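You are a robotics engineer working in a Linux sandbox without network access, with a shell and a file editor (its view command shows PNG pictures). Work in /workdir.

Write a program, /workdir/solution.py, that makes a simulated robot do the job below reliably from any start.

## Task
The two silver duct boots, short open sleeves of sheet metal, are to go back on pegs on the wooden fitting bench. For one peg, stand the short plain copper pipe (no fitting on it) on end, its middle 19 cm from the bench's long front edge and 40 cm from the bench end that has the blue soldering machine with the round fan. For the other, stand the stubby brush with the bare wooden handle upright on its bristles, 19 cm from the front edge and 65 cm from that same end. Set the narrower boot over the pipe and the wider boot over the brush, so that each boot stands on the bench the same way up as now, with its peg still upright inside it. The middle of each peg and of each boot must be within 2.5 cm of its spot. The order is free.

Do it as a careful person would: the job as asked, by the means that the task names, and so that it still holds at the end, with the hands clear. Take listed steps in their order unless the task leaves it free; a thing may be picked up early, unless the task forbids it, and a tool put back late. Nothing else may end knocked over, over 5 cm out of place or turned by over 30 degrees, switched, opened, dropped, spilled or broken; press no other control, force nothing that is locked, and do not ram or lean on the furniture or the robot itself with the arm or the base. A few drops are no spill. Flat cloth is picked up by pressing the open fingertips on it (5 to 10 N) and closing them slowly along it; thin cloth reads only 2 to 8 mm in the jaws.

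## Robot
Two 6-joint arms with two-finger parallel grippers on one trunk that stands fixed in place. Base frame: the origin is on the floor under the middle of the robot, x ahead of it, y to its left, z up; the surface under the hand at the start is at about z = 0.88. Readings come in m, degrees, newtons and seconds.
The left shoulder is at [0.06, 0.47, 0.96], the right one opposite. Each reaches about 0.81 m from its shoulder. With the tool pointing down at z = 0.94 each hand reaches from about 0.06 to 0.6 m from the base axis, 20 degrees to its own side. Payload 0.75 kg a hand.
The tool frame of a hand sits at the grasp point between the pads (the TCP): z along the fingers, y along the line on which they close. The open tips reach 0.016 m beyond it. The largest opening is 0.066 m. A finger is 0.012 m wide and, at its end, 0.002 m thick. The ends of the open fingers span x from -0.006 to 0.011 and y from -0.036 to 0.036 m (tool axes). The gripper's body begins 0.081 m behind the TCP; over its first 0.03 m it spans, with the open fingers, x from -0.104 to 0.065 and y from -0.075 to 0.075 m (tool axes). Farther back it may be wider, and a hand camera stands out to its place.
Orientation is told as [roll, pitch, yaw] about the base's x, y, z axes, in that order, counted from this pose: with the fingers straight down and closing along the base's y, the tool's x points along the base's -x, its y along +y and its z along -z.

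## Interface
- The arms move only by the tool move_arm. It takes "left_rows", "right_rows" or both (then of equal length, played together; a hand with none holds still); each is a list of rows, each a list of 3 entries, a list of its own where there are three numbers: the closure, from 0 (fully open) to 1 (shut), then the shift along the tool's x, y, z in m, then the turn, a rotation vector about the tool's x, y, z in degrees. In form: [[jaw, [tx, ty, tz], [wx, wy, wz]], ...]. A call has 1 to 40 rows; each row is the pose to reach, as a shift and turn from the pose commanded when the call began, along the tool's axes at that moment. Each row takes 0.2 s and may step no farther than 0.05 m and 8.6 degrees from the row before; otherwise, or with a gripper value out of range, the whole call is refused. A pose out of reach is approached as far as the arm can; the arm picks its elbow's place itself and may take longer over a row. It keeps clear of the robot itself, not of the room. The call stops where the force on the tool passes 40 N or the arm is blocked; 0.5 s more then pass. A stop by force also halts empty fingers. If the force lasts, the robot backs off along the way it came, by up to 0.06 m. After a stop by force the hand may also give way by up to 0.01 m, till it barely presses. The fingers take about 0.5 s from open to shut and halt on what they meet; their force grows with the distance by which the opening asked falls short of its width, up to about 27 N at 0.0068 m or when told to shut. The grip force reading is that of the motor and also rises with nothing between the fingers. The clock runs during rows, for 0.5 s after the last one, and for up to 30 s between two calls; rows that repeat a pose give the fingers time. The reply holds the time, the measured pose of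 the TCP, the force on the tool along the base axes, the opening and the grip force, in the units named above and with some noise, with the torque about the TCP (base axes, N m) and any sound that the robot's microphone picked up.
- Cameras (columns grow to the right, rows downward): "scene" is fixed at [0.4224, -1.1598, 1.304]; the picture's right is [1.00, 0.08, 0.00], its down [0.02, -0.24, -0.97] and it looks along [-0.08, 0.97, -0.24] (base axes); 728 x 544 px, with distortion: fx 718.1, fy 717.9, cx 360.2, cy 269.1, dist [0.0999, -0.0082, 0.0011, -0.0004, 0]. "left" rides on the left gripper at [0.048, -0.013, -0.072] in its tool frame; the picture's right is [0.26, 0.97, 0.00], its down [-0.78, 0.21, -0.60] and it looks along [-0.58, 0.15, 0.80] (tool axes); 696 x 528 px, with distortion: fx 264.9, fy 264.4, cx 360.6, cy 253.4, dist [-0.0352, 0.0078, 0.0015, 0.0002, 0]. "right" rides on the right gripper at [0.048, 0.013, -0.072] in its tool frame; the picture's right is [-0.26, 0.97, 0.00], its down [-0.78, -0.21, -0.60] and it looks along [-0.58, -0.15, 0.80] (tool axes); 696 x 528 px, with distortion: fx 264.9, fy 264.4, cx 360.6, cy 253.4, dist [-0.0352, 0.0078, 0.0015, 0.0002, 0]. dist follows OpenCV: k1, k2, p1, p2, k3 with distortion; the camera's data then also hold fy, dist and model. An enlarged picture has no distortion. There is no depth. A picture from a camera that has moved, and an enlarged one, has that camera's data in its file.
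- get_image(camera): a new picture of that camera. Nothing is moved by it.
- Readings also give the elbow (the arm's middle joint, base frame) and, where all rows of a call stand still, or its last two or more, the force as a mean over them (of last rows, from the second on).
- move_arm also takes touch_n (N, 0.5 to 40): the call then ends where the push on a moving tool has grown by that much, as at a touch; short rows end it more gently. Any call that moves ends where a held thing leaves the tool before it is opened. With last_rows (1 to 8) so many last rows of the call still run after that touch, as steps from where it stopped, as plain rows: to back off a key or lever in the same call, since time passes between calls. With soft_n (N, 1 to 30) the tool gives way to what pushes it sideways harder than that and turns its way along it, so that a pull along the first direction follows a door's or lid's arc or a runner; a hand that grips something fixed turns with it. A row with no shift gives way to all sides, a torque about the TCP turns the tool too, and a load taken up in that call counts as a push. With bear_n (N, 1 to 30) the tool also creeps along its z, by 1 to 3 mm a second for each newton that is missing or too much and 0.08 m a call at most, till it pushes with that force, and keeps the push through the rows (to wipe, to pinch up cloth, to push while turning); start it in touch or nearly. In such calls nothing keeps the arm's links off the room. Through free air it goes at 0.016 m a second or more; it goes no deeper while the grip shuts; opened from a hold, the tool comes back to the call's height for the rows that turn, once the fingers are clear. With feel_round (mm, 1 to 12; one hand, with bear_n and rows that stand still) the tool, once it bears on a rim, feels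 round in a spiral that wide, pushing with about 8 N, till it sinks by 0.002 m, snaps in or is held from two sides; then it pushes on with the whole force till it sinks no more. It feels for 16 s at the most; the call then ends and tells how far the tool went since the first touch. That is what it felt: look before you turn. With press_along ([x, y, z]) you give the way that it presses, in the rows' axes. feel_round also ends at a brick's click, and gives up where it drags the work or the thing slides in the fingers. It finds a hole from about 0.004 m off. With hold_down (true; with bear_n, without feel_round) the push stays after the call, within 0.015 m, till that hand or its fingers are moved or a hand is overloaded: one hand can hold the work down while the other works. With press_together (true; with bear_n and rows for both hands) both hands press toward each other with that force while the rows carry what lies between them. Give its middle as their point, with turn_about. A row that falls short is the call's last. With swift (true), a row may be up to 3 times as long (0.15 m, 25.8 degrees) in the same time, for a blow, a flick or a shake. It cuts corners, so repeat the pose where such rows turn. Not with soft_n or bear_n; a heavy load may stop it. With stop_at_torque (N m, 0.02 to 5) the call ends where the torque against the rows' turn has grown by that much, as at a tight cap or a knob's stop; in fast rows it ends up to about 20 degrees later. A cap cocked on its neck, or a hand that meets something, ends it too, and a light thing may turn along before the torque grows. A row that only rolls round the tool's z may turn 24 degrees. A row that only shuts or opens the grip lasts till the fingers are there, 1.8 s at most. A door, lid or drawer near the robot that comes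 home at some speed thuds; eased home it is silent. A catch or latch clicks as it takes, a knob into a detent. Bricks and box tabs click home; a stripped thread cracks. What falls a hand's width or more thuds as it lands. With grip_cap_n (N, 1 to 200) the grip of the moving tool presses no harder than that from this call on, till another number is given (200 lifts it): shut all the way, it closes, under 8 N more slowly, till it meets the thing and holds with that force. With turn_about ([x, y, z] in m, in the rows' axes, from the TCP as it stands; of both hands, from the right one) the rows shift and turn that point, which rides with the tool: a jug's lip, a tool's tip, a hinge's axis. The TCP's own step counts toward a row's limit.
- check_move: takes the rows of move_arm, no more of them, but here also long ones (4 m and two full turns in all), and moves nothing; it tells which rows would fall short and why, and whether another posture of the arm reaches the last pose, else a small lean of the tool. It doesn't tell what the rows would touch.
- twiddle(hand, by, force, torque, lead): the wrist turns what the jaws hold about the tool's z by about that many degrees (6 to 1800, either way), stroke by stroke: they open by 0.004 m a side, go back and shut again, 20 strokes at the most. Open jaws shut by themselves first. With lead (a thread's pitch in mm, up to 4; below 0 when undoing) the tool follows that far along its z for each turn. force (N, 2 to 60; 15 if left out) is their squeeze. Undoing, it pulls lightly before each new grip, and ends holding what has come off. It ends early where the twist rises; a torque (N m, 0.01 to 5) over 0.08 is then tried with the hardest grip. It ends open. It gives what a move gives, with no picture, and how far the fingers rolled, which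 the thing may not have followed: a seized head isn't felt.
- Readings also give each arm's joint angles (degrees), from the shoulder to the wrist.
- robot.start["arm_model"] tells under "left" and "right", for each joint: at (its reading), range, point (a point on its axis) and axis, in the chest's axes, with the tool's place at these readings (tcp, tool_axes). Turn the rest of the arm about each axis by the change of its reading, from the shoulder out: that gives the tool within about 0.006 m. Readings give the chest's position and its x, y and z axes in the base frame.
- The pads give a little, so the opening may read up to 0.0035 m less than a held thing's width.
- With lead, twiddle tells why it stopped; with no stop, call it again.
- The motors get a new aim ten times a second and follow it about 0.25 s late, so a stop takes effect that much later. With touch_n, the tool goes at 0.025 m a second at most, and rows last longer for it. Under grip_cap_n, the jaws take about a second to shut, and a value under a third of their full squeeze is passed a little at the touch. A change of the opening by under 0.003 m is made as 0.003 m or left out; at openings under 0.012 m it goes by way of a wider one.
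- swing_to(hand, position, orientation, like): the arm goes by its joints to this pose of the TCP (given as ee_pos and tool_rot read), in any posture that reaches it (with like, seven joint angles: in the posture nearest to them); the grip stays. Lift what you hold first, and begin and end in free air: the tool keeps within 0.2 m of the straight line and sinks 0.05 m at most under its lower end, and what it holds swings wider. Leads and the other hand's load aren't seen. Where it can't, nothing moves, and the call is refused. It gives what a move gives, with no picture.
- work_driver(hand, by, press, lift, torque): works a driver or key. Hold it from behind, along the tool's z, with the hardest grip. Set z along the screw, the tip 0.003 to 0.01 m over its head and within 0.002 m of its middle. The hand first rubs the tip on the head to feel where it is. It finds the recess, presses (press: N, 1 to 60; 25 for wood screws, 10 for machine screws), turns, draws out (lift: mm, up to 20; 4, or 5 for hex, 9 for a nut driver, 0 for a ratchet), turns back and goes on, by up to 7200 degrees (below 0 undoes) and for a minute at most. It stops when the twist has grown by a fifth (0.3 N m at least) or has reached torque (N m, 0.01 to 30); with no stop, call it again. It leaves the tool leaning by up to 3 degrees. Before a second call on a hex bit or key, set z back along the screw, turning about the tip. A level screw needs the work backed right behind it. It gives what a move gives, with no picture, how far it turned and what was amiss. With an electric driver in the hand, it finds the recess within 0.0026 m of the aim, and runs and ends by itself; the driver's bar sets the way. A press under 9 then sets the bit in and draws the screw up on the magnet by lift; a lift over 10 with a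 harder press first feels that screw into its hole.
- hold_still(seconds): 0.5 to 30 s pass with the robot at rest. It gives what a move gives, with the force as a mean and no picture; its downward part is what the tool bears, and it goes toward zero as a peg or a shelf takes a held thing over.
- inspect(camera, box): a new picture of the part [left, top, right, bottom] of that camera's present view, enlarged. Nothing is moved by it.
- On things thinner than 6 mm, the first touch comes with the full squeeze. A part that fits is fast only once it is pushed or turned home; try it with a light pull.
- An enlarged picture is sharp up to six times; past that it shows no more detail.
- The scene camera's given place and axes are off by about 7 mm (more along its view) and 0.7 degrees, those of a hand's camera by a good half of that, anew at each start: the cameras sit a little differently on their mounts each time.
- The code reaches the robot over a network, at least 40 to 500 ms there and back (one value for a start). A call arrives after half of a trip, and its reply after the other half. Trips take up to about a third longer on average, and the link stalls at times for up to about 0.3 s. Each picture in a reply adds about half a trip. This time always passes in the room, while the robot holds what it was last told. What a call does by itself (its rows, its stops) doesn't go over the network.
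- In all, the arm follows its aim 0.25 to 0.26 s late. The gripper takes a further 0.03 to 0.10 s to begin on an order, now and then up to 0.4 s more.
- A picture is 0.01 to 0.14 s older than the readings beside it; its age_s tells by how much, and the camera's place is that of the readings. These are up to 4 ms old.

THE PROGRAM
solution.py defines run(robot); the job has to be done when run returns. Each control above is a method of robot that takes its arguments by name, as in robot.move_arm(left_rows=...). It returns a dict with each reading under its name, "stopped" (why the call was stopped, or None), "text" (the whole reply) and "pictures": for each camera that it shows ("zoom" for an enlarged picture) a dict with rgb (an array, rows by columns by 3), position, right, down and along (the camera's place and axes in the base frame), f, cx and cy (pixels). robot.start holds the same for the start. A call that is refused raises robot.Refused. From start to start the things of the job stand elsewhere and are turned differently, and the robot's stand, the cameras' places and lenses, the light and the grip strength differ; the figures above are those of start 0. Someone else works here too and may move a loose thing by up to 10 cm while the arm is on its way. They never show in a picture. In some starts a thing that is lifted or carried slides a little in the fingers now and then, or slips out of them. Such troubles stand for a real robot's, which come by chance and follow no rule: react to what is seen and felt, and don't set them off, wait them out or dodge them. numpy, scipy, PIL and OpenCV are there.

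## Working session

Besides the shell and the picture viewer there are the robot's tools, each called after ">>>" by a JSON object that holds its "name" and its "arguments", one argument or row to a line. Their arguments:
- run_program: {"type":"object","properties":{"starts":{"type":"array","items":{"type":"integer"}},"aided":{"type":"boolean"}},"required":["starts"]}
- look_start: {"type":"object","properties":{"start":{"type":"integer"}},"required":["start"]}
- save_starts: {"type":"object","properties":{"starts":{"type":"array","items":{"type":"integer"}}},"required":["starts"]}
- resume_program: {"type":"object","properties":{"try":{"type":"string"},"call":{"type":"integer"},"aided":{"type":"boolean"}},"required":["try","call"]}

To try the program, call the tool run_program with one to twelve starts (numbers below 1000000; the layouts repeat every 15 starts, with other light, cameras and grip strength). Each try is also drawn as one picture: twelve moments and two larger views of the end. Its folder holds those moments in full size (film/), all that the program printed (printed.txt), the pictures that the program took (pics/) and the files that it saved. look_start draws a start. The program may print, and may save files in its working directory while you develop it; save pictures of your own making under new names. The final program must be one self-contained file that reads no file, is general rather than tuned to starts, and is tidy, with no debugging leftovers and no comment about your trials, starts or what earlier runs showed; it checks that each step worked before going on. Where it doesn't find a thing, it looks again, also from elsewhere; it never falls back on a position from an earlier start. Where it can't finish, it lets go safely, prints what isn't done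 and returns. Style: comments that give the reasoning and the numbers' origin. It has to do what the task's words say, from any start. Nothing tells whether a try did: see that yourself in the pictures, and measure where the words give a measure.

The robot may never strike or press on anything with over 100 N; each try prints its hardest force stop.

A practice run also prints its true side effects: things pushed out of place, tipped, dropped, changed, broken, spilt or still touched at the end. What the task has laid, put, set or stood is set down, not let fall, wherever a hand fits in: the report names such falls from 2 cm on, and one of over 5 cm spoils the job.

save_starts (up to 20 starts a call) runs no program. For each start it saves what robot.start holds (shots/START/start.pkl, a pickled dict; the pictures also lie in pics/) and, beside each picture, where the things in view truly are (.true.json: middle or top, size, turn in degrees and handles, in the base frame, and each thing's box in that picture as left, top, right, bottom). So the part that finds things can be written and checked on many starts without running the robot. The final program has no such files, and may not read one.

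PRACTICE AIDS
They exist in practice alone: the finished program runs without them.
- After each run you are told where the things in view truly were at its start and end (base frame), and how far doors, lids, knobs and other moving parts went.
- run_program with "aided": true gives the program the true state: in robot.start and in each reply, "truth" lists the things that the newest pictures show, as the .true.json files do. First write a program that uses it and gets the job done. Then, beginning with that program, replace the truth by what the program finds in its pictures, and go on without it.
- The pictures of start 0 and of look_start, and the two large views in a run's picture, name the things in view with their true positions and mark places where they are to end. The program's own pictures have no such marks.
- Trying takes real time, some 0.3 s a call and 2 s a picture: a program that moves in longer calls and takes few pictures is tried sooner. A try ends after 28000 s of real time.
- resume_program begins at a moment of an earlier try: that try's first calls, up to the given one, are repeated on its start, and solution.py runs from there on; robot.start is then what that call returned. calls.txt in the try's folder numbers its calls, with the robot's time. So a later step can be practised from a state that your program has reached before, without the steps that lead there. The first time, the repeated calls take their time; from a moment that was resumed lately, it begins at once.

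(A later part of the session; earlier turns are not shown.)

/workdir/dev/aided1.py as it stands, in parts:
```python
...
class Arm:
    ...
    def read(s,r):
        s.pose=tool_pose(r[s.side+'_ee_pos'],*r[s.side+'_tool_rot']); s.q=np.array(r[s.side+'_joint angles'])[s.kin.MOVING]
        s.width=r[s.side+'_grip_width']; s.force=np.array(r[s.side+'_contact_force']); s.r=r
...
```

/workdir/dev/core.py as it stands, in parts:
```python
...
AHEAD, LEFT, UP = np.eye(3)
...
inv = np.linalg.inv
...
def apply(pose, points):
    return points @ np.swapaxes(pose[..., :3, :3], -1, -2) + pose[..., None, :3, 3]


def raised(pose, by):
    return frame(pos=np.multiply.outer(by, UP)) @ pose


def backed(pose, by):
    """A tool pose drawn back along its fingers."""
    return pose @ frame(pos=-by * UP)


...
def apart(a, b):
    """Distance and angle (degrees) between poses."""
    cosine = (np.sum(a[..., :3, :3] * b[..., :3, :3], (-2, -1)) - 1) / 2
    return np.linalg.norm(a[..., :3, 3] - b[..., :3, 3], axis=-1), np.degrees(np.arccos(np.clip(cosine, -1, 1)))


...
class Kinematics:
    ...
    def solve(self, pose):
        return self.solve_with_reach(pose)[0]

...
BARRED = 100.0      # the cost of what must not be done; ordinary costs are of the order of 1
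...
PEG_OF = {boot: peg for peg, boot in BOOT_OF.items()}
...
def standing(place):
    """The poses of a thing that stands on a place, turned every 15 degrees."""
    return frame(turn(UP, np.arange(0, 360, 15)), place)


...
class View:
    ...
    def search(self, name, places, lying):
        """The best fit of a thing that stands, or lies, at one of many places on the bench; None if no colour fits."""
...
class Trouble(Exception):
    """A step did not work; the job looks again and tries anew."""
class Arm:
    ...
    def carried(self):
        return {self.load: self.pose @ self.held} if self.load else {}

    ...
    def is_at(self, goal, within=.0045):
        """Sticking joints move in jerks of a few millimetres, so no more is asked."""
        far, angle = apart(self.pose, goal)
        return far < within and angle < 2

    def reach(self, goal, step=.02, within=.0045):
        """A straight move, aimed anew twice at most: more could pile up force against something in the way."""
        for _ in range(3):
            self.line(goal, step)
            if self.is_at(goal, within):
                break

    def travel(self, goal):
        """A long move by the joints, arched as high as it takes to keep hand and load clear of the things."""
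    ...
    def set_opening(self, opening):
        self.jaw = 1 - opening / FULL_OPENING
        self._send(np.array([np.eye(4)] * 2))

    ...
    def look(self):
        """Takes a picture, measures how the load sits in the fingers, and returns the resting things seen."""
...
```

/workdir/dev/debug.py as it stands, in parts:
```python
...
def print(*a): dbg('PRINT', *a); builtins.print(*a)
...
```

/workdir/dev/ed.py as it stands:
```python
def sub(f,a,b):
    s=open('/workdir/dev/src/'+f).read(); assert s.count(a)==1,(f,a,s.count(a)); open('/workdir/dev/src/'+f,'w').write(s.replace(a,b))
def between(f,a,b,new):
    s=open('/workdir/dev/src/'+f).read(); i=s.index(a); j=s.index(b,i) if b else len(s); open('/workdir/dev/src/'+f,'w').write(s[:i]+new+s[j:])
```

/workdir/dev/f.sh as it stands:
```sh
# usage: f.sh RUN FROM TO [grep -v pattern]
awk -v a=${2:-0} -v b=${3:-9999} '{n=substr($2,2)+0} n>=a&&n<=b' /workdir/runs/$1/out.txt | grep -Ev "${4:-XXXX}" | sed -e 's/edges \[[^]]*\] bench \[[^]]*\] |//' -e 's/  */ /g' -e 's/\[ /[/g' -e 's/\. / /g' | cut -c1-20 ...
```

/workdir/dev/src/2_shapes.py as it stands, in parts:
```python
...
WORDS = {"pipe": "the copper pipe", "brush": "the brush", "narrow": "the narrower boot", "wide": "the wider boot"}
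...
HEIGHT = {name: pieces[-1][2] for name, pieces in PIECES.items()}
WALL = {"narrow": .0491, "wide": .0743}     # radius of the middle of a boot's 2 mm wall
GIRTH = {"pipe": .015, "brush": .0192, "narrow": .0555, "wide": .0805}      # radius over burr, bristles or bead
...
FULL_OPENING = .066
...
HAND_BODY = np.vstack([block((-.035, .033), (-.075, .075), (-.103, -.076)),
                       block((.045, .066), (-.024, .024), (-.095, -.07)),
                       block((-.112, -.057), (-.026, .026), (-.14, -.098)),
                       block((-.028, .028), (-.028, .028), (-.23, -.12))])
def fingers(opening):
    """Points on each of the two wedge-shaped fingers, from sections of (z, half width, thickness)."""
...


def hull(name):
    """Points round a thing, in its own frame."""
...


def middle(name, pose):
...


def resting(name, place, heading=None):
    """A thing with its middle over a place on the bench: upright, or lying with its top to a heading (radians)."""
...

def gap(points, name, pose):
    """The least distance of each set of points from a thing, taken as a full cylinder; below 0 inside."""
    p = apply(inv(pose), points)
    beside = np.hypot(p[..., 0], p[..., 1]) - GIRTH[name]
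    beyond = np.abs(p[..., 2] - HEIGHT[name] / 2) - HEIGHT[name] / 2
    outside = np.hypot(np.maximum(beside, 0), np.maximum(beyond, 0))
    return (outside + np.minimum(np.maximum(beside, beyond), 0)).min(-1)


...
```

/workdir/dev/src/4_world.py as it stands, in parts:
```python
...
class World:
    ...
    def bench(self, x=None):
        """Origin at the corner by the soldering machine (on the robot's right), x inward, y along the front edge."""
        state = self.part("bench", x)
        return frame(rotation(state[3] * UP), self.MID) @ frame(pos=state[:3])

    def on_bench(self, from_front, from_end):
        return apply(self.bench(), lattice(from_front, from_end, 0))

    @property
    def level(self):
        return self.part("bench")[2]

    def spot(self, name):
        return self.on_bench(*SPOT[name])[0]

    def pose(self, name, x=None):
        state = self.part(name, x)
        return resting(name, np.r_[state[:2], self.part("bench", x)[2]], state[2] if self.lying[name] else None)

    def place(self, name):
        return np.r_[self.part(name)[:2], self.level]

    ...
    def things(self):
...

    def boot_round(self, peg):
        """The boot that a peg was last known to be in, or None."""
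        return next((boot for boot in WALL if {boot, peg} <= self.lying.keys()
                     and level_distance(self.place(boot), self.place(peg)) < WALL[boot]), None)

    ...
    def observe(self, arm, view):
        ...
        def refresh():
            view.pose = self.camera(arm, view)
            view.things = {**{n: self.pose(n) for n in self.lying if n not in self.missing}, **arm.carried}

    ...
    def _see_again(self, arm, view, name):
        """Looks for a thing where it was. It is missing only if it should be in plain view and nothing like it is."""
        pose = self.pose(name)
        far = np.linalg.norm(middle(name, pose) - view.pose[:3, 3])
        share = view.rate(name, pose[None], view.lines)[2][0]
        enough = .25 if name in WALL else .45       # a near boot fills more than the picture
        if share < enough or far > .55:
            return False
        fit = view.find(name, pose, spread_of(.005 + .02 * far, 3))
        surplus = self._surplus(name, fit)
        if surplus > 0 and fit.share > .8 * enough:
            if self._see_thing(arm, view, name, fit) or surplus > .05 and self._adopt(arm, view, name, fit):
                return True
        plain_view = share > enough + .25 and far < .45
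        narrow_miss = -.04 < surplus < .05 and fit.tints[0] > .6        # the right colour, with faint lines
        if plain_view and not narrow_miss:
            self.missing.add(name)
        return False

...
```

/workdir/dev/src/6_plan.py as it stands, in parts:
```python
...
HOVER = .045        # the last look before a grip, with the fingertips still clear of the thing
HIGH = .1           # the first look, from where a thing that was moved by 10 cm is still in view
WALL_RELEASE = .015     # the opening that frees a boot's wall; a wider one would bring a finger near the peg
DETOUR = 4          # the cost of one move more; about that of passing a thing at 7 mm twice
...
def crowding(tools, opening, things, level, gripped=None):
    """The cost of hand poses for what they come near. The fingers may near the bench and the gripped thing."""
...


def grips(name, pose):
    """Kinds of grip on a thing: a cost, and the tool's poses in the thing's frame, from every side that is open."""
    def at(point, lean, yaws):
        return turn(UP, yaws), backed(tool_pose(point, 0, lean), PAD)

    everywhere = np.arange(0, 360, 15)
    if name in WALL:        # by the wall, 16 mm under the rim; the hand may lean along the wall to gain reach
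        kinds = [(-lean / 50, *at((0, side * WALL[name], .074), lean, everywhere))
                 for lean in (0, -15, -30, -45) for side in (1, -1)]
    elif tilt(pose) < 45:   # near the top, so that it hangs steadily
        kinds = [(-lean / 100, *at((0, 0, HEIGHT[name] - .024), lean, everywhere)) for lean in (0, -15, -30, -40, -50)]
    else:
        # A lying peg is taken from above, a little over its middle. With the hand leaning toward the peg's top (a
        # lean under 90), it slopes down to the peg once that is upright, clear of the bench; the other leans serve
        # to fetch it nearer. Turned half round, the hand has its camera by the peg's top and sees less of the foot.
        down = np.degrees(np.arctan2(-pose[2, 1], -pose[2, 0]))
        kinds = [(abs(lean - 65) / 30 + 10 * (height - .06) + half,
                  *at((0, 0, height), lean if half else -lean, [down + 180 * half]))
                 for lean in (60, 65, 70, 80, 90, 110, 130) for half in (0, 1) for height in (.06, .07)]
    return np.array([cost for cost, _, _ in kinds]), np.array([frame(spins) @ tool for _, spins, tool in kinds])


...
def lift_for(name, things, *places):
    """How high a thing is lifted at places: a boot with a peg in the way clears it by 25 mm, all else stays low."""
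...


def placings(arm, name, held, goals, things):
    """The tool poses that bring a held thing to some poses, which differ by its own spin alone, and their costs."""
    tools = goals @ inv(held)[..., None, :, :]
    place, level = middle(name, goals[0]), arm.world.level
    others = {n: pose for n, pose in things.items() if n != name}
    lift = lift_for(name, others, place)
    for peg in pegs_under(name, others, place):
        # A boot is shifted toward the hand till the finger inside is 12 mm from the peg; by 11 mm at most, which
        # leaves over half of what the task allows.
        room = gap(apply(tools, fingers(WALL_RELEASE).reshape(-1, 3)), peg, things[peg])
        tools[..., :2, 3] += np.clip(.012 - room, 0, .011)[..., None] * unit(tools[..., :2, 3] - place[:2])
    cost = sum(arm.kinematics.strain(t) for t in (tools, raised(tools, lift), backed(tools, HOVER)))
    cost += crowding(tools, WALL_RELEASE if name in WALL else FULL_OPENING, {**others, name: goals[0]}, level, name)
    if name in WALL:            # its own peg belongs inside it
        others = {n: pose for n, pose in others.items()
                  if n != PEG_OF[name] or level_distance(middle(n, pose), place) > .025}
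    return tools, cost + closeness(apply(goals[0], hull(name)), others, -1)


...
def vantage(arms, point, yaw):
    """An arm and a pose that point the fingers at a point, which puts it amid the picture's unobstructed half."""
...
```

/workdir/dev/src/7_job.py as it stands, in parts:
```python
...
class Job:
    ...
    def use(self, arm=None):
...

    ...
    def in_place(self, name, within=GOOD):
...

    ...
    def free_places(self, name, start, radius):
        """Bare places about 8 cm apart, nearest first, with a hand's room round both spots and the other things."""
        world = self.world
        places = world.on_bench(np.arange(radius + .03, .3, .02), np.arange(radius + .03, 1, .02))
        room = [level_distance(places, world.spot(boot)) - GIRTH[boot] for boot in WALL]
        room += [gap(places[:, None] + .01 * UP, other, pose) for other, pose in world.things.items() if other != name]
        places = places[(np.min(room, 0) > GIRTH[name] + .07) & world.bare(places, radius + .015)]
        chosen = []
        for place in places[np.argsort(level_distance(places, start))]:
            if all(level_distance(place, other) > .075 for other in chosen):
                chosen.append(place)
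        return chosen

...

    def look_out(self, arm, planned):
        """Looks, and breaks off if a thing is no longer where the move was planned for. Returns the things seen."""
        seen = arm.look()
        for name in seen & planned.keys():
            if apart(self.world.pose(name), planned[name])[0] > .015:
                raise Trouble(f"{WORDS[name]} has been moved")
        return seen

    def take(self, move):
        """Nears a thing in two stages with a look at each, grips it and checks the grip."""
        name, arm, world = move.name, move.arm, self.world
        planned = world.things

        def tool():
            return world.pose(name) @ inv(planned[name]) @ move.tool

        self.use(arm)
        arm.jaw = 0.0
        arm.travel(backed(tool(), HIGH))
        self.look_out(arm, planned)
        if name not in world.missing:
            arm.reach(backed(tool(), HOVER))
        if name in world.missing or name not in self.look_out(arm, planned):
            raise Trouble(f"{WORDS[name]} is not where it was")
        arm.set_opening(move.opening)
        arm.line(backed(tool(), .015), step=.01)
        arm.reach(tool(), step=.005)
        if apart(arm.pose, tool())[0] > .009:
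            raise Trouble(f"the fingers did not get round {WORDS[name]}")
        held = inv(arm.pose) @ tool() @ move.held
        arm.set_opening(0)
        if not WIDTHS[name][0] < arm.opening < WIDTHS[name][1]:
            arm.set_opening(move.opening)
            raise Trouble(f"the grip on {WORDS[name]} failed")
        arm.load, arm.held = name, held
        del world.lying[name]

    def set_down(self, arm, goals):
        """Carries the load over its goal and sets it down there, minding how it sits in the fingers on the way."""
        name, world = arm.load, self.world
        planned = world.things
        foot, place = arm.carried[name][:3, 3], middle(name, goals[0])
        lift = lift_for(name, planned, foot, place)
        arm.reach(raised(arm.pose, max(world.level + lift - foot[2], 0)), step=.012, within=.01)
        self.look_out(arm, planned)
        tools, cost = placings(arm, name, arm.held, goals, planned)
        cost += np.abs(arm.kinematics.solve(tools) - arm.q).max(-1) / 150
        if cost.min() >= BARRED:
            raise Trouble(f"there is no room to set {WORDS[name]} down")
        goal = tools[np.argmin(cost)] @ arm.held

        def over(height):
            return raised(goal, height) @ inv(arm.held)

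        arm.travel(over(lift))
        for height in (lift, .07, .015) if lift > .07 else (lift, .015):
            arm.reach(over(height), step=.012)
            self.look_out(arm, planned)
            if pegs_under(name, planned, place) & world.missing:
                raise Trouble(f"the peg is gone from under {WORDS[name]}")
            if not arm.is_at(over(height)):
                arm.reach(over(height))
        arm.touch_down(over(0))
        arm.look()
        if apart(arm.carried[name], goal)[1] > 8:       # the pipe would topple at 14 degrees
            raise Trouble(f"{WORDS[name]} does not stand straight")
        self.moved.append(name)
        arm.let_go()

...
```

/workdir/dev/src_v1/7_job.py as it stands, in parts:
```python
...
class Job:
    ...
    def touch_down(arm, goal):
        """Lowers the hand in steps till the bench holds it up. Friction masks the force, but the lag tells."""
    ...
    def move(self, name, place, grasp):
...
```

```bash
cd /workdir/dev; python3 - <<'E'
from snap import *
j,w,a,rep=at('011_start43',62)
P=resting('narrow',np.array([.4398,-.368,.88]))
for b in (0,.02,.045): print(b, round(1000*gap(apply(backed(raised(a.pose,.005*(b>0)),b),HAND_BODY),'narrow',P)))
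E
python3 - <<'E'
from ed import *
sub('2_shapes.py','''def gap(points, name, pose):
    """The least distance of each set of points from a thing, taken as a full cylinder; below 0 inside."""
    p = apply(inv(pose), points)
    beside = np.hypot(p[..., 0], p[..., 1]) - GIRTH[name]
''','''def gap(points, name, pose, wider=0):
    """The least distance of each set of points from a thing, taken as a full cylinder; below 0 inside."""
    p = apply(inv(pose), points)
    beside = np.hypot(p[..., 0], p[..., 1]) - GIRTH[name] - wider
''')
sub('6_plan.py','''    cost += crowding(tools, WALL_RELEASE if name in WALL else FULL_OPENING, {**others, name: goals[0]}, level, name)
''','''    opening, after = WALL_RELEASE if name in WALL else FULL_OPENING, {**others, name: goals[0]}
    cost += np.max([crowding(t, opening, after, level, name) for t in (tools, backed(tools, HOVER))], 0)
''')
sub('6_plan.py','''def grips(name, pose):''','''def neighbours(tool, things, load=()):
    """The things that would be in the way of a hand at a pose, or of its load's points, if someone moved them."""
    points = np.vstack([apply(tool, HAND_BODY), *apply(tool, fingers(FULL_OPENING)), *load])
    return {name: pose for name, pose in things.items() if gap(points, name, pose, wider=MOVED) < .01}


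def grips(name, pose):''')
sub('6_plan.py','''HIGH = .1           # the first look, from where a thing that was moved by 10 cm is still in view
''','''MOVED = .1          # from the task: how far someone may move a thing
HIGH = .1           # the first look, from where a thing that was moved so far is still in view
''')
between('7_job.py','    def look_out','    def take','''    def look_out(self, arm, expected):
        """Looks, and breaks off if one of some things is no longer at its pose. Returns the things seen."""
        seen = arm.look()
        for name, pose in expected.items():
            if name in self.world.missing or name in seen and apart(self.world.pose(name), pose)[0] > .015:
                raise Trouble(f"{WORDS[name]} is not where it was")
        return seen

''')
between('7_job.py','        planned = world.things\n\n        def tool','        arm.set_opening(move.opening)\n        arm.line','''        expected = neighbours(move.tool, world.present)

        def tool():
            return world.pose(name) @ inv(expected[name]) @ move.tool

        self.use(arm)
        arm.jaw = 0.0
        arm.travel(backed(tool(), HIGH))
        for hidden in expected.keys() - self.look_out(arm, expected):     # behind a finger, or beside the picture
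            arm.travel(vantage([arm], world.place(hidden), 0)[1])
            self.look_out(arm, expected)
            arm.travel(backed(tool(), HIGH))
        arm.reach(backed(tool(), HOVER))
        if name not in self.look_out(arm, expected):
            raise Trouble(f"{WORDS[name]} cannot be made out from close by")
''')
between('7_job.py','        planned = world.things\n        foot','        arm.touch_down(over(0))','''        foot, place = arm.carried[name][:3, 3], middle(name, goals[0])
        lift = lift_for(name, world.things, foot, place)
        arm.reach(raised(arm.pose, max(world.level + lift - foot[2], 0)), step=.012, within=.01)
        arm.look()
        tools, cost = placings(arm, name, arm.held, goals, world.things)
        cost += np.abs(arm.kinematics.solve(tools) - arm.q).max(-1) / 150
        if cost.min() >= BARRED:
            raise Trouble(f"there is no room to set {WORDS[name]} down")
        tool = tools[np.argmin(cost)]
        goal = tool @ arm.held
        expected = neighbours(tool, world.present, apply(goal, hull(name)))

        def over(height):
            return raised(goal, height) @ inv(arm.held)

        arm.travel(over(lift))
        for height in (lift, .07, .015) if lift > .07 else (lift, .015):
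            arm.reach(over(height), step=.012)
            self.look_out(arm, expected)
            if not arm.is_at(over(height)):
                arm.reach(over(height))
''')
sub('4_world.py','''    def boot_round(self, peg):''','''    @property
    def present(self):
        return {name: pose for name, pose in self.things.items() if name not in self.missing}

    def boot_round(self, peg):''')
sub('4_world.py','''view.things = {**{n: self.pose(n) for n in self.lying if n not in self.missing}, **arm.carried}''','''view.things = {**self.present, **arm.carried}''')
sub('4_world.py','''        if share < enough or far > .55:
            return False
''','''        edge_on = name in WALL and view.pose[2, 3] - self.level - HEIGHT[name] < .25 * far      # then all rims look alike
        if share < enough or far > .55 or edge_on:
            return False
''')
E
sed -n '/def recover/,/def carry_out/p' src/7_job.py
```

```text
0 16
0.02 -1
0.045 -7
    def recover(self, arm, goals):
        """After trouble: sets what the hand still holds on its goal or a free place, and brings the hand clear."""
        if arm.load:
            again = [goals] if arm.load not in WALL or self.in_place(PEG_OF[arm.load]) else []
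            places = self.free_places(arm.load, arm.carried[arm.load][:3, 3], GIRTH[arm.load])
            aside = [standing(place) for place in places[:3]]
            for option in again + aside:
                if arm.load and attempt(self.set_down, arm, option):
                    return
        if arm.load:        # as it hangs, then, straight down
            lowest = apply(arm.carried[arm.load], hull(arm.load))[:, 2].min()
            attempt(arm.touch_down, raised(arm.pose, self.world.level - lowest))
        attempt(arm.let_go if arm.load else arm.withdraw)

    def carry_out(self, move):
```

```bash
cd /workdir/dev; python3 - <<'E'
from ed import *
sub('4_world.py','''        edge_on = name in WALL and view.pose[2, 3] - self.level - HEIGHT[name] < .25 * far      # then all rims look alike
''','''        edge_on = name in WALL and view.pose[2, 3] < self.level + HEIGHT[name] + .15 * far     # any rim would fit
''')
sub('7_job.py','''            again = [goals] if arm.load not in WALL or self.in_place(PEG_OF[arm.load]) else []
''','''            ready = not self.world.missing and (arm.load not in WALL or self.in_place(PEG_OF[arm.load]))
''')
sub('7_job.py','''            aside = [standing(place) for place in places[:3]]
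            for option in again + aside:
''','''            for option in [goals] * ready + [standing(place) for place in places[:3]]:
''')
sub('7_job.py','''        room += [gap(places[:, None] + .01 * UP, other, pose) for other, pose in world.things.items() if other != name]
''','''        room += [gap(places[:, None] + .01 * UP, other, pose, wider=MOVED / 2 * (other in world.missing))
                 for other, pose in world.things.items() if other != name]
''')
E
grep -n "def in_place" -A8 src/7_job.py; sh build.sh;  (python3 t_plan.py 3 45) > /tmp/p1.txt 2>&1 & (python3 t_plan.py 4 45) > /tmp/p2.txt 2>&1; wait; cat /tmp/p1.txt /tmp/p2.txt | sed -e 's/array//g' -e 's/  */ /g' | cut -c1-250
```

```text
59:    def in_place(self, name, within=GOOD):
60-        world = self.world
61-        if name in world.missing or world.lying.get(name, True):
62-            return False
63-        if name in WALL and not (self.in_place(PEG_OF[name], within) and world.boot_round(PEG_OF[name]) == name):
64-            return False
65-        return level_distance(world.place(name), world.spot(name)) < within
66-
67-    def undone(self):
bad 0 of 45 [ 0 0 0 0 33 10 2]
bad 0 of 45 [ 0 0 0 0 33 11 1]
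```

>>> {"name": "run_program", "arguments": {
  "starts": [45,46,47,48,49,50,51,52,54,56,58,59],
  "aided": true
}}

```text
start 45: the program ran to its end; ended at 285 s after 157 calls; force stops 0; side effects: none; picture: runs/012_start45/film.png
truly, at the start (base frame, m): rough pipe end middle [0.405, -0.18, 0.893], turned 90.0 degrees; fitting bench top [0.38, 0.7, 0.88], turned 90.0 degrees; paste brush middle [0.338, -0.098, 0.922], turned 1.0 degrees; hundred millimetre duct collar middle [0.489, -0.27, 0.925], turned 87.0 degrees; hundred and fifty millimetre duct collar middle [0.417, 0.247, 0.925], turned 121.0 degrees; lugged cable middle [0.605, 0.138, 0.891], turned -90.0 degrees; lugged cable middle [0.65, 0.138, 0.891], turned -90.0 degrees; sleeved cable middle [0.605, 0.282, 0.891], turned -90.0 degrees; forty millimetre plastic elbow middle [0.4, 0.48, 0.902], turned 90.0 degrees; cable tray middle [0.65, 0.21, 0.89], turned -90.0 degrees
truly, at the end (base frame, m): rough pipe end middle [0.44, -0.18, 0.935], turned -150.0 degrees; fitting bench top [0.38, 0.7, 0.88], turned 90.0 degrees; paste brush middle [0.445, 0.065, 0.922], turned 31.0 degrees; hundred millimetre duct collar middle [0.438, -0.18, 0.925], turned 82.0 degrees; hundred and fifty millimetre duct collar middle [0.447, 0.065, 0.925], turned 142.0 degrees; forty millimetre plastic elbow middle [0.4, 0.48, 0.902], turned 90.0 degrees; sleeved cable middle [0.605, 0.282, 0.891], turned -90.0 degrees; solder reel middle [0.65, -0.46, 0.9], turned 90.0 degrees; press joint middle [0.581, 0.65, 0.898], turned -89.0 degrees
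truly, parts that move: spark button slides from 0 (shut) to 4 (open) mm: -0 at the start, -0 to -0 on the way, -0 at the end; hearth gas knob turns from 0 (shut) to 180 (open) degrees: 0 at the start, 0 to 0 on the way, 0 at the end
Trouble: the narrower boot slipped out of the fingers

start 46: the program ran to its end; ended at 276 s after 146 calls; force stops 0; side effects: none; picture: runs/012_start46/film.png
truly, at the start (base frame, m): rough pipe end middle [0.355, -0.18, 0.893], turned 90.0 degrees; paste brush middle [0.29, -0.058, 0.922], turned -100.0 degrees; hundred millimetre duct collar middle [0.336, -0.368, 0.925], turned -64.0 degrees; hundred and fifty millimetre duct collar middle [0.309, 0.31, 0.925], turned 174.0 degrees; lugged cable middle [0.555, 0.138, 0.891], turned -90.0 degrees; lugged cable middle [0.6, 0.138, 0.891], turned -90.0 degrees; cable tray middle [0.6, 0.21, 0.89], turned -90.0 degrees; sleeved cable middle [0.555, 0.282, 0.891], turned -90.0 degrees; lugged cable middle [0.645, 0.138, 0.891], turned -90.0 degrees; sleeved cable middle [0.6, 0.282, 0.891], turned -90.0 degrees
truly, at the end (base frame, m): rough pipe end middle [0.388, -0.185, 0.935], turned 48.0 degrees; paste brush middle [0.39, 0.069, 0.922], turned -69.0 degrees; hundred millimetre duct collar middle [0.381, -0.178, 0.925], turned -65.0 degrees; hundred and fifty millimetre duct collar middle [0.394, 0.068, 0.925], turned 157.0 degrees; forty millimetre plastic elbow middle [0.35, 0.48, 0.902], turned 90.0 degrees; sleeved cable middle [0.555, 0.282, 0.891], turned -90.0 degrees; solder reel middle [0.6, -0.46, 0.9], turned 90.0 degrees; sleeved cable middle [0.6, 0.282, 0.891], turned -90.0 degrees; sleeved cable middle [0.645, 0.282,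 0.891], turned -90.0 degrees
Trouble: the wider boot cannot be made out from close by

start 47: the program ran to its end; ended at 270 s after 136 calls; force stops 0; side effects: none; picture: runs/012_start47/film.png
truly, at the start (base frame, m): rough pipe end middle [0.355, -0.18, 0.893], turned 90.0 degrees; fitting bench top [0.33, 0.7, 0.88], turned 90.0 degrees; paste brush middle [0.284, -0.074, 0.922], turned 108.0 degrees; hundred millimetre duct collar middle [0.308, -0.389, 0.925], turned 31.0 degrees; hundred and fifty millimetre duct collar middle [0.307, 0.238, 0.925], turned -99.0 degrees; lugged cable middle [0.555, 0.138, 0.891], turned -90.0 degrees; lugged cable middle [0.6, 0.138, 0.891], turned -90.0 degrees; sleeved cable middle [0.555, 0.282, 0.891], turned -90.0 degrees; cable tray middle [0.6, 0.21, 0.89], turned -90.0 degrees; lugged cable middle [0.645, 0.138, 0.891], turned -90.0 degrees; sleeved cable middle [0.6, 0.282, 0.891], turned -90.0 degrees; forty millimetre plastic elbow middle [0.35, 0.48, 0.902], turned 90.0 degrees; solder reel middle [0.6, -0.46, 0.9], turned 90.0 degrees
truly, at the end (base frame, m): rough pipe end middle [0.392, -0.179, 0.935], turned 59.0 degrees; fitting bench top [0.33, 0.7, 0.88], turned 90.0 degrees; paste brush middle [0.39, 0.069, 0.922], turned 107.0 degrees; hundred millimetre duct collar middle [0.384, -0.178, 0.925], turned 69.0 degrees; hundred and fifty millimetre duct collar middle [0.396, 0.066, 0.925], turned -82.0 degrees; forty millimetre plastic elbow middle [0.35, 0.48, 0.902], turned 90.0 degrees; sleeved cable middle [0.555, 0.282, 0.891], turned -90.0 degrees; solder reel middle [0.6, -0.46, 0.9], turned 90.0 degrees; press joint middle [0.531, 0.65, 0.898], turned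 -89.0 degrees; sleeved cable middle [0.6, 0.282, 0.891], turned -90.0 degrees; press joint middle [0.577, 0.65, 0.898], turned -91.0 degrees

start 48: the program ran to its end; ended at 297 s after 151 calls; force stops 0; side effects: none; picture: runs/012_start48/film.png
truly, at the start (base frame, m): rough pipe end middle [0.405, -0.18, 0.893], turned 90.0 degrees; fitting bench top [0.38, 0.7, 0.88], turned 90.0 degrees; paste brush middle [0.382, -0.116, 0.922], turned -106.0 degrees; hundred millimetre duct collar middle [0.489, -0.385, 0.925], turned -141.0 degrees; hundred and fifty millimetre duct collar middle [0.38, 0.194, 0.925], turned 8.0 degrees; lugged cable middle [0.605, 0.138, 0.891], turned -90.0 degrees; solder reel middle [0.65, -0.46, 0.9], turned 90.0 degrees; lugged cable middle [0.65, 0.138, 0.891], turned -90.0 degrees; sleeved cable middle [0.605, 0.282, 0.891], turned -90.0 degrees; cable tray middle [0.65, 0.21, 0.89], turned -90.0 degrees
truly, at the end (base frame, m): rough pipe end middle [0.44, -0.175, 0.935], turned -28.0 degrees; paste brush middle [0.44, 0.07, 0.922], turned -92.0 degrees; hundred millimetre duct collar middle [0.441, -0.181, 0.925], turned -128.0 degrees; hundred and fifty millimetre duct collar middle [0.442, 0.069, 0.925], turned 52.0 degrees; forty millimetre plastic elbow middle [0.4, 0.48, 0.902], turned 90.0 degrees; sleeved cable middle [0.605, 0.282, 0.891], turned -90.0 degrees; press joint middle [0.581, 0.65, 0.898], turned -89.0 degrees; solder reel middle [0.65, -0.46, 0.9], turned 90.0 degrees
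truly, parts that move: spark button slides from 0 (shut) to 4 (open) mm: -0 at the start, -0 to -0 on the way, -0 at the end; hearth gas knob turns from 0 (shut) to 180 (open) degrees: 0 at the start, 0 to 0 on the way, 0 at the end
Trouble: the copper pipe is not where it was

start 49: the program ran to its end; ended at 318 s after 174 calls; force stops 0; side effects: none; picture: runs/012_start49/film.png
truly, at the start (base frame, m): rough pipe end middle [0.355, -0.18, 0.893], turned 90.0 degrees; fitting bench top [0.33, 0.7, 0.88], turned 90.0 degrees; paste brush middle [0.33, -0.053, 0.922], turned 90.0 degrees; hundred millimetre duct collar middle [0.299, -0.311, 0.925], turned 46.0 degrees; hundred and fifty millimetre duct collar middle [0.304, 0.293, 0.925], turned -28.0 degrees; lugged cable middle [0.555, 0.138, 0.891], turned -90.0 degrees; lugged cable middle [0.6, 0.138, 0.891], turned -90.0 degrees; sleeved cable middle [0.555, 0.282, 0.891], turned -90.0 degrees; cable tray middle [0.6, 0.21, 0.89], turned -90.0 degrees; lugged cable middle [0.645, 0.138, 0.891], turned -90.0 degrees; sleeved cable middle [0.6, 0.282, 0.891], turned -90.0 degrees
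truly, at the end (base frame, m): rough pipe end middle [0.391, -0.178, 0.935], turned 61.0 degrees; fitting bench top [0.33, 0.7, 0.88], turned 90.0 degrees; paste brush middle [0.391, 0.07, 0.922], turned 105.0 degrees; hundred millimetre duct collar middle [0.382, -0.175, 0.925], turned 67.0 degrees; hundred and fifty millimetre duct collar middle [0.393, 0.071, 0.925], turned -9.0 degrees; forty millimetre plastic elbow middle [0.35, 0.48, 0.902], turned 90.0 degrees; sleeved cable middle [0.555, 0.282, 0.891], turned -90.0 degrees; solder reel middle [0.6, -0.46, 0.9], turned 90.0 degrees; sleeved cable middle [0.6, 0.282, 0.891], turned -90.0 degrees
truly, parts that move: spark button slides from 0 (shut) to 4 (open) mm: -0 at the start, -0 to -0 on the way, -0 at the end
Trouble: the wider boot is not where it was

start 50: the program ran to its end; ended at 267 s after 143 calls; force stops 0; side effects: none; picture: runs/012_start50/film.png
truly, at the start (base frame, m): rough pipe end middle [0.405, -0.18, 0.893], turned 90.0 degrees; fitting bench top [0.38, 0.7, 0.88], turned 90.0 degrees; paste brush middle [0.389, -0.13, 0.922], turned 8.0 degrees; hundred millimetre duct collar middle [0.365, -0.366, 0.925], turned 26.0 degrees; hundred and fifty millimetre duct collar middle [0.387, 0.255, 0.925], turned 178.0 degrees; lugged cable middle [0.605, 0.138, 0.891], turned -90.0 degrees; lugged cable middle [0.65, 0.138, 0.891], turned -90.0 degrees; sleeved cable middle [0.605, 0.282, 0.891], turned -90.0 degrees; cable tray middle [0.65, 0.21, 0.89], turned -90.0 degrees; solder reel middle [0.65, -0.46, 0.9], turned 90.0 degrees; forty millimetre plastic elbow middle [0.4, 0.48, 0.902], turned 90.0 degrees; lugged cable middle [0.695, 0.138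, 0.891], turned -90.0 degrees
truly, at the end (base frame, m): rough pipe end middle [0.439, -0.177, 0.935], turned 30.0 degrees; fitting bench top [0.38, 0.7, 0.88], turned 90.0 degrees; paste brush middle [0.444, 0.074, 0.922], turned 68.0 degrees; hundred millimetre duct collar middle [0.44, -0.184, 0.925], turned 52.0 degrees; hundred and fifty millimetre duct collar middle [0.442, 0.071, 0.925], turned 143.0 degrees; forty millimetre plastic elbow middle [0.4, 0.48, 0.902], turned 90.0 degrees; sleeved cable middle [0.605, 0.282, 0.891], turned -90.0 degrees; solder reel middle [0.65, -0.46, 0.9], turned 90.0 degrees; press joint middle [0.581, 0.65, 0.898], turned -89.0 degrees
Trouble: the narrower boot is not where it was

start 51: the program ran to its end; ended at 245 s after 140 calls; force stops 0; side effects: none; picture: runs/012_start51/film.png
truly, at the start (base frame, m): rough pipe end middle [0.355, -0.13, 0.893], turned 90.0 degrees; fitting bench top [0.33, 0.75, 0.88], turned 90.0 degrees; paste brush middle [0.291, -0.053, 0.922], turned 74.0 degrees; hundred millimetre duct collar middle [0.256, -0.253, 0.925], turned -16.0 degrees; hundred and fifty millimetre duct collar middle [0.352, 0.266, 0.925], turned 123.0 degrees; lugged cable middle [0.555, 0.188, 0.891], turned -90.0 degrees; lugged cable middle [0.6, 0.188, 0.891], turned -90.0 degrees; sleeved cable middle [0.555, 0.332, 0.891], turned -90.0 degrees; cable tray middle [0.6, 0.26, 0.89], turned -90.0 degrees; lugged cable middle [0.645, 0.188, 0.891], turned -90.0 degrees; sleeved cable middle [0.6, 0.332, 0.891], turned -90.0 degrees; forty millimetre plastic elbow middle [0.35, 0.53, 0.902], turned 90.0 degrees; sleeved cable middle [0.645, 0.332, 0.891], turned -90.0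 degrees
truly, at the end (base frame, m): rough pipe end middle [0.386, -0.13, 0.935], turned 45.0 degrees; fitting bench top [0.33, 0.75, 0.88], turned 90.0 degrees; paste brush middle [0.391, 0.12, 0.922], turned 74.0 degrees; hundred millimetre duct collar middle [0.393, -0.134, 0.925], turned -23.0 degrees; hundred and fifty millimetre duct collar middle [0.39, 0.119, 0.925], turned 83.0 degrees; forty millimetre plastic elbow middle [0.35, 0.53, 0.902], turned 90.0 degrees; sleeved cable middle [0.555, 0.332, 0.891], turned -90.0 degrees; solder reel middle [0.6, -0.41, 0.9], turned 90.0 degrees; sleeved cable middle [0.6, 0.332, 0.891], turned -90.0 degrees; lugged cable middle [0.555, 0.188, 0.891], turned -90.0 degrees; cable tray middle [0.6, 0.26, 0.89], turned -90.0 degrees; sleeved cable middle [0.645, 0.332, 0.891], turned -90.0 degrees; press joint middle [0.531, 0.7, 0.898], turned -89.0 degrees
truly, parts that move: spark button slides from 0 (shut) to 4 (open) mm: -0 at the start, -0 to -0 on the way, -0 at the end

start 52: the program ran to its end; ended at 244 s after 142 calls; force stops 0; side effects: none; picture: runs/012_start52/film.png
truly, at the start (base frame, m): rough pipe end middle [0.355, -0.23, 0.893], turned 90.0 degrees; paste brush middle [0.303, -0.065, 0.922], turned -51.0 degrees; hundred millimetre duct collar middle [0.345, -0.434, 0.925], turned 53.0 degrees; hundred and fifty millimetre duct collar middle [0.262, 0.211, 0.925], turned -1.0 degrees; lugged cable middle [0.555, 0.088, 0.891], turned -90.0 degrees; lugged cable middle [0.6, 0.088, 0.891], turned -90.0 degrees; solder reel middle [0.6, -0.51, 0.9], turned 90.0 degrees; sleeved cable middle [0.555, 0.232, 0.891], turned -90.0 degrees; cable tray middle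 [0.6, 0.16, 0.89], turned -90.0 degrees; lugged cable middle [0.645, 0.088, 0.891], turned -90.0 degrees; sleeved cable middle [0.6, 0.232, 0.891], turned -90.0 degrees; flux brush middle [0.71, -0.44, 0.92], turned 90.0 degrees; forty millimetre plastic elbow middle [0.35, 0.43, 0.902], turned 90.0 degrees; sleeved cable middle [0.645, 0.232, 0.891], turned -90.0 degrees
truly, at the end (base frame, m): rough pipe end middle [0.39, -0.229, 0.935], turned 60.0 degrees; paste brush middle [0.392, 0.018, 0.922], turned -37.0 degrees; hundred millimetre duct collar middle [0.386, -0.221, 0.925], turned 68.0 degrees; hundred and fifty millimetre duct collar middle [0.389, 0.023, 0.925], turned -53.0 degrees; solder reel middle [0.6, -0.51, 0.9], turned 90.0 degrees; sleeved cable middle [0.555, 0.232, 0.891], turned -90.0 degrees; sleeved cable middle [0.6, 0.232, 0.891], turned -90.0 degrees; joint tray middle [0.6, 0.6, 0.89], turned -90.0 degrees

start 54: the program ran to its end; ended at 278 s after 140 calls; force stops 0; side effects: none; picture: runs/012_start54/film.png
truly, at the start (base frame, m): rough pipe end middle [0.405, -0.23, 0.893], turned 90.0 degrees; paste brush middle [0.357, -0.174, 0.922], turned 55.0 degrees; hundred millimetre duct collar middle [0.42, -0.332, 0.925], turned 126.0 degrees; hundred and fifty millimetre duct collar middle [0.389, 0.219, 0.925], turned -135.0 degrees; lugged cable middle [0.605, 0.088, 0.891], turned -90.0 degrees; lugged cable middle [0.65, 0.088, 0.891], turned -90.0 degrees; sleeved cable middle [0.605, 0.232, 0.891], turned -90.0 degrees; cable tray middle [0.65, 0.16, 0.89], turned -90.0 degrees; forty millimetre plastic elbow middle [0.4, 0.43, 0.902], turned 90.0 degrees; lugged cable middle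 [0.695, 0.088, 0.891], turned -90.0 degrees; sleeved cable middle [0.65, 0.232, 0.891], turned -90.0 degrees
truly, at the end (base frame, m):

start 56: the program ran to its end; ended at 305 s after 139 calls; force stops 0; side effects: none; picture: runs/012_start56/film.png
truly, at the start (base frame, m): rough pipe end middle [0.405, -0.18, 0.893], turned 90.0 degrees; fitting bench top [0.38, 0.7, 0.88], turned 90.0 degrees; paste brush middle [0.39, -0.102, 0.922], turned 118.0 degrees; hundred millimetre duct collar middle [0.336, -0.298, 0.925], turned -14.0 degrees; hundred and fifty millimetre duct collar middle [0.443, 0.313, 0.925], turned 143.0 degrees; lugged cable middle [0.605, 0.138, 0.891], turned -90.0 degrees; lugged cable middle [0.65, 0.138, 0.891], turned -90.0 degrees; sleeved cable middle [0.605, 0.282, 0.891], turned -90.0 degrees; cable tray middle [0.65, 0.21, 0.89], turned -90.0 degrees
truly, at the end (base frame, m): rough pipe end middle [0.44, -0.175, 0.935], turned 30.0 degrees; fitting bench top [0.38, 0.7, 0.88], turned 90.0 degrees; paste brush middle [0.441, 0.073, 0.922], turned 150.0 degrees; hundred millimetre duct collar middle [0.437, -0.178, 0.925], turned -22.0 degrees; hundred and fifty millimetre duct collar middle [0.437, 0.074, 0.925], turned 83.0 degrees; forty millimetre plastic elbow middle [0.4, 0.48, 0.902], turned 90.0 degrees; sleeved cable middle [0.605, 0.282, 0.891], turned -90.0 degrees; solder reel middle [0.65, -0.46, 0.9], turned 90.0 degrees

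start 58: the program ran to its end; ended at 301 s after 144 calls; force stops 0; side effects: none; picture: runs/012_start58/film.png
truly, at the start (base frame, m): rough pipe end middle [0.405, -0.18, 0.893], turned 90.0 degrees; fitting bench top [0.38, 0.7, 0.88], turned 90.0 degrees; paste brush middle [0.359, -0.063, 0.922], turned 85.0 degrees; hundred millimetre duct collar middle [0.438, -0.375, 0.925], turned -22.0 degrees; hundred and fifty millimetre duct collar middle [0.351, 0.301, 0.925], turned 127.0 degrees; lugged cable middle [0.605, 0.138, 0.891], turned -90.0 degrees; sleeved cable middle [0.605, 0.282, 0.891], turned -90.0 degrees; lugged cable middle [0.65, 0.138, 0.891], turned -90.0 degrees; forty millimetre plastic elbow middle [0.4, 0.48, 0.902], turned 90.0 degrees; cable tray middle [0.65, 0.21, 0.89], turned -90.0 degrees
truly, at the end (base frame, m): rough pipe end middle [0.437, -0.177, 0.935], turned 44.0 degrees; paste brush middle [0.441, 0.071, 0.922], turned 86.0 degrees; hundred millimetre duct collar middle [0.44, -0.186, 0.925], turned 7.0 degrees; hundred and fifty millimetre duct collar middle [0.441, 0.073, 0.925], turned 155.0 degrees; forty millimetre plastic elbow middle [0.4, 0.48, 0.902], turned 90.0 degrees; sleeved cable middle [0.605, 0.282, 0.891], turned -90.0 degrees; solder reel middle [0.65, -0.46, 0.9], turned 90.0 degrees

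start 59: the program ran to its end; ended at 285 s after 143 calls; force stops 0; side effects: none; picture: runs/012_start59/film.png
truly, at the start (base frame, m): rough pipe end middle [0.355, -0.18, 0.893], turned 90.0 degrees; paste brush middle [0.293, -0.05, 0.922], turned -156.0 degrees; hundred millimetre duct collar middle [0.405, -0.312, 0.925], turned -61.0 degrees; hundred and fifty millimetre duct collar middle [0.334, 0.282, 0.925], turned 124.0 degrees; lugged cable middle [0.555, 0.138, 0.891], turned -90.0 degrees; lugged cable middle [0.6, 0.138, 0.891], turned -90.0 degrees; sleeved cable middle [0.555, 0.282, 0.891], turned -90.0 degrees; cable tray middle [0.6, 0.21, 0.89], turned -90.0 degrees; lugged cable middle [0.645, 0.138, 0.891], turned -90.0 degrees; sleeved cable middle [0.6, 0.282, 0.891], turned -90.0 degrees; forty millimetre plastic elbow middle [0.35, 0.48, 0.902], turned 90.0 degrees
truly, at the end (base frame, m): rough pipe end middle [0.388, -0.179, 0.935], turned -106.0 degrees; paste brush middle [0.39, 0.07, 0.922], turned -126.0 degrees; hundred millimetre duct collar middle [0.394, -0.182, 0.925], turned -22.0 degrees; hundred and fifty millimetre duct collar middle [0.393, 0.071, 0.925], turned 83.0 degrees; forty millimetre plastic elbow middle [0.35, 0.48, 0.902], turned 90.0 degrees; sleeved cable middle [0.555, 0.282, 0.891], turned -90.0 degrees; solder reel middle [0.6, -0.46, 0.9], turned 90.0 degrees; press joint middle [0.531, 0.65, 0.898], turned -89.0 degrees; sleeved cable middle [0.6, 0.282, 0.891], turned -90.0 degrees; press joint middle [0.577, 0.65, 0.898], turned -91.0 degrees
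truly, parts that move: spark button slides from 0 (shut) to 4 (open) mm: -0 at the start, -0 to -0 on the way, -0 at the end
```

```bash
cd /workdir/dev; python3 health.py 012; grep -H PRINT ../runs/012*/out.txt | cut -c9-130; sh f.sh 012_start46 100 122 ' mv |jaw|fit brush|fit pipe|fit narrow' | cut -c1-170
```

```text
012_start45 Fmax 33@128 worst [(4, 'wide', '#127'), (3, 'brush', '#29')] gate 0 plans bpnnw miss
      #84 narrow moved [ 17. -33.   0.] t0>0
012_start46 Fmax 32@119 worst [(7, 'pipe', '#69'), (6, 'narrow', '#44')] gate 0 plans bpnww miss
      #104 wide moved [-27. -61.   0.] t0>0
012_start47 Fmax 30@110 worst [(5, 'wide', '#124'), (5, 'narrow', '#84')] gate 0 plans bpnw miss
012_start48 Fmax 32@146 worst [(6, 'pipeL', '#17'), (6, 'pipeL', '#15')] gate 0 plans bppnw miss
      #46 pipe moved [22. 55.  0.] t90>90
012_start49 Fmax 28@71 worst [(6, 'brush', '#138'), (5, 'brush', '#134')] gate 0 plans bpnww miss
      #134 wide moved [ -1. -54.   0.] t0>0
012_start50 Fmax 32@116 worst [(7, 'pipeL', '#39'), (7, 'narrow', '#90')] gate 0 plans bppnw miss
      #42 narrow moved [  5. -81.   0.] t0>0
012_start51 Fmax 33@40 worst [(8, 'brush', '#41'), (8, 'narrow', '#98')] gate 0 plans bpnw miss
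012_start52 Fmax 32@23 worst [(7, 'pipe', '#53'), (7, 'narrow', '#82')] gate 0 plans bpnw miss
012_start54 Fmax 35@135 worst [(232, 'wide', '#118'), (217, 'wide', '#121')] gate 0 plans bpnw miss
012_start56 Fmax 29@117 worst [(7, 'narrow', '#96'), (6, 'narrow', '#89')] gate 0 plans bpnw miss
012_start58 Fmax 31@118 worst [(6, 'narrow', '#87'), (6, 'narrow', '#84')] gate 0 plans bpnw miss
012_start59 Fmax 32@141 worst [(8, 'pipe', '#59'), (7, 'brush', '#39')] gate 0 plans bpnw miss
012_start45/out.txt: 162.5 #82 PRINT Trouble: the narrower boot slipped out of the fingers
012_start46/out.txt: 192.4 #104 PRINT Trouble: the wider boot cannot be made out from close by
012_start48/out.txt: 100.3 #46 PRINT Trouble: the copper pipe is not where it was
012_start49/out.txt: 245.8 #134 PRINT Trouble: the wider boot is not where it was
012_start50/out.txt:  96.6 #45 PRINT Trouble: the narrower boot is not where it was
 189.9 #102 fit wide n=1 m0.27 q0.55 s0.62 t0.85/0.85 tilt1 [306 311 923.]
 189.9 #102 look l cam [274 397 1133.] wide [306.2 311.6] e[-2.8 1.6 -2.3] t0/0 |
 192.4 #104 fit wide n=1 m-0.15 q0.10 s0.40 t0.24/0.24 tilt1 [299 307 921.]
 192.4 #104 look l cam [277 396 1075.]
 192.4 #104 PRINT Trouble: the wider boot cannot be made out from close by
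 192.4 #104 STEP recover
 196.8 #106 STEP survey
 198.7 #108 fit wide n=1 m-0.29 q0.04 s0.90 t0.20/0.20 tilt1 [294 315 924.]
 198.7 #108 fit wide n=1200 m0.30 q0.56 s0.69 t0.88/0.88 tilt1 [279 250 922.]
 198.7 #108 look l cam [257 311 1211.] brush [387.8 70.1] e[-2.2 1.1 -1.9] t0/0 | wide [279.1 250.2] e[-2.9 1.2 -2.4] t0/0 |
 198.7 #108 PLAN wide -> wide [387 71 878.] 24 cost 0.3 left open 0.03 q [59 -8 118 0 69 -1.] lean 0
 204.4 #110 fit wide n=1 m0.38 q0.61 s0.87 t0.85/0.85 tilt1 [281 249 923.]
 204.4 #110 look l cam [187 253 1130.] brush [386.7 70.1] e[-3.3 1.1 -1.9] t0/0 | narrow [377.1 -176 ] e[-3.9 2 -2.4] t0/0 | wide [278.3 249.7] e[-3.7 0.7 -2.4] t0/0 |
 207.5 #112 fit wide n=1 m0.33 q0.58 s0.74 t0.86/0.86 tilt1 [279 248 923.]
 207.5 #112 look l cam [188 253 1075.] brush [386.2 70 ] e[-3.8 1 -2 ] t0/0 | narrow [376.8 -176 ] e[-4.2 2 -2.5] t0/0 | wide [277.9 249.6] e[-4.1 0.6 -2.5] t0/0 |
 214.8 #116 STEP set_down
 217.6 #118 fit wide n=1 m0.06 q0.41 s0.28 t0.41/0.41 tilt7 [279 252 1030.]
 217.6 #118 fit wide n=400 m0.24 q0.66 s0.28 t0.63/0.63 tilt0 [266 259 1030.]
 217.6 #118 look l cam [191 250 1139.] HELD wide e[-3.7 1.4 -3.1] t0/1 tilt 0.1
 222.8 #121 fit wide n=1 m0.20 q0.59 s0.27 t0.66/0.66 tilt1 [389 70 1033.]
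 222.8 #121 fit wide n=400 m0.22 q0.62 s0.29 t0.73/0.73 tilt1 [388 69 1034.]
 222.8 #121 look l cam [318 101 1141.] brush [386 70.] e[-4 1 -2.] t0/0 | HELD wide e[-4.1 -0.2 -1.3] t2/1 tilt 1.5
```

```bash
cd /workdir/dev; python3 - <<'E'
import glob,re,numpy as np,collections
st=collections.defaultdict(list); rs=collections.defaultdict(list)
for f in sorted(glob.glob('/workdir/runs/01[012]_*/out.txt')):
    L=open(f).read().split('\n')
    for i,l in enumerate(L):
        m=re.search(r'fit (\w+) n=(\d+) m(\S+) q(\S+) s(\S+) t(\S+)/(\S+)',l)
        if not m: continue
        if m[2]=='400':
            a=re.search(r'm(\S+) q(\S+) s(\S+) t(\S+)/',L[i-1]); b=[float(x) for x in m.groups()[2:6]]; a=[float(x) for x in a.groups()]
            st[m[1]].append((*(b if b[0]>a[0]+.015 else a),f[14:25]+l.split()[1]))
for n,v in st.items():
    print(n,len(v))
    for k,w in ((1,'q'),(2,'share'),(3,'tint')): print('  ',w,[(x[k],x[4]) for x in sorted(v,key=lambda x:x[k])[:4]],'median',np.median([x[k] for x in v]))
E
```

```text
brush 112
   q [(0.38, '010_start33#35'), (0.41, '012_start48#28'), (0.42, '012_start48#35'), (0.43, '010_start30#39')] median 0.505
   share [(0.54, '011_start44#26'), (0.56, '011_start40#30'), (0.56, '011_start44#29'), (0.56, '011_start44#35')] median 0.66
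   tint [(0.84, '012_start51#30'), (0.85, '010_start33#23'), (0.85, '010_start33#35'), (0.85, '011_start36#24')] median 0.86
pipe 116
   q [(0.63, '012_start48#66'), (0.64, '011_start38#57'), (0.65, '010_start33#58'), (0.65, '010_start33#64')] median 0.715
   share [(0.51, '010_start30#55'), (0.51, '012_start50#63'), (0.52, '011_start44#52'), (0.52, '012_start51#61')] median 0.64
   tint [(0.67, '012_start56#54'), (0.71, '012_start50#58'), (0.73, '010_start32#55'), (0.73, '010_start39#52')] median 0.87
narrow 142
   q [(0.48, '012_start51#98'), (0.48, '012_start59#100'), (0.49, '010_start30#96'), (0.52, '012_start46#94')] median 0.62
   share [(0.28, '011_start40#159'), (0.31, '012_start59#100'), (0.32, '010_start33#96'), (0.35, '010_start31#97')] median 0.47
   tint [(0.66, '011_start40#159'), (0.68, '010_start30#83'), (0.7, '011_start38#81'), (0.71, '012_start47#78')] median 0.83
wide 135
   q [(0.39, '011_start34#163'), (0.4, '011_start42#131'), (0.4, '012_start46#134'), (0.4, '012_start47#124')] median 0.61
   share [(0.19, '012_start49#162'), (0.22, '011_start40#184'), (0.22, '012_start49#157'), (0.22, '012_start54#128')] median 0.3
   tint [(0.53, '010_start37#141'), (0.57, '011_start42#131'), (0.6, '011_start40#175'), (0.62, '010_start33#115')] median 0.73
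```

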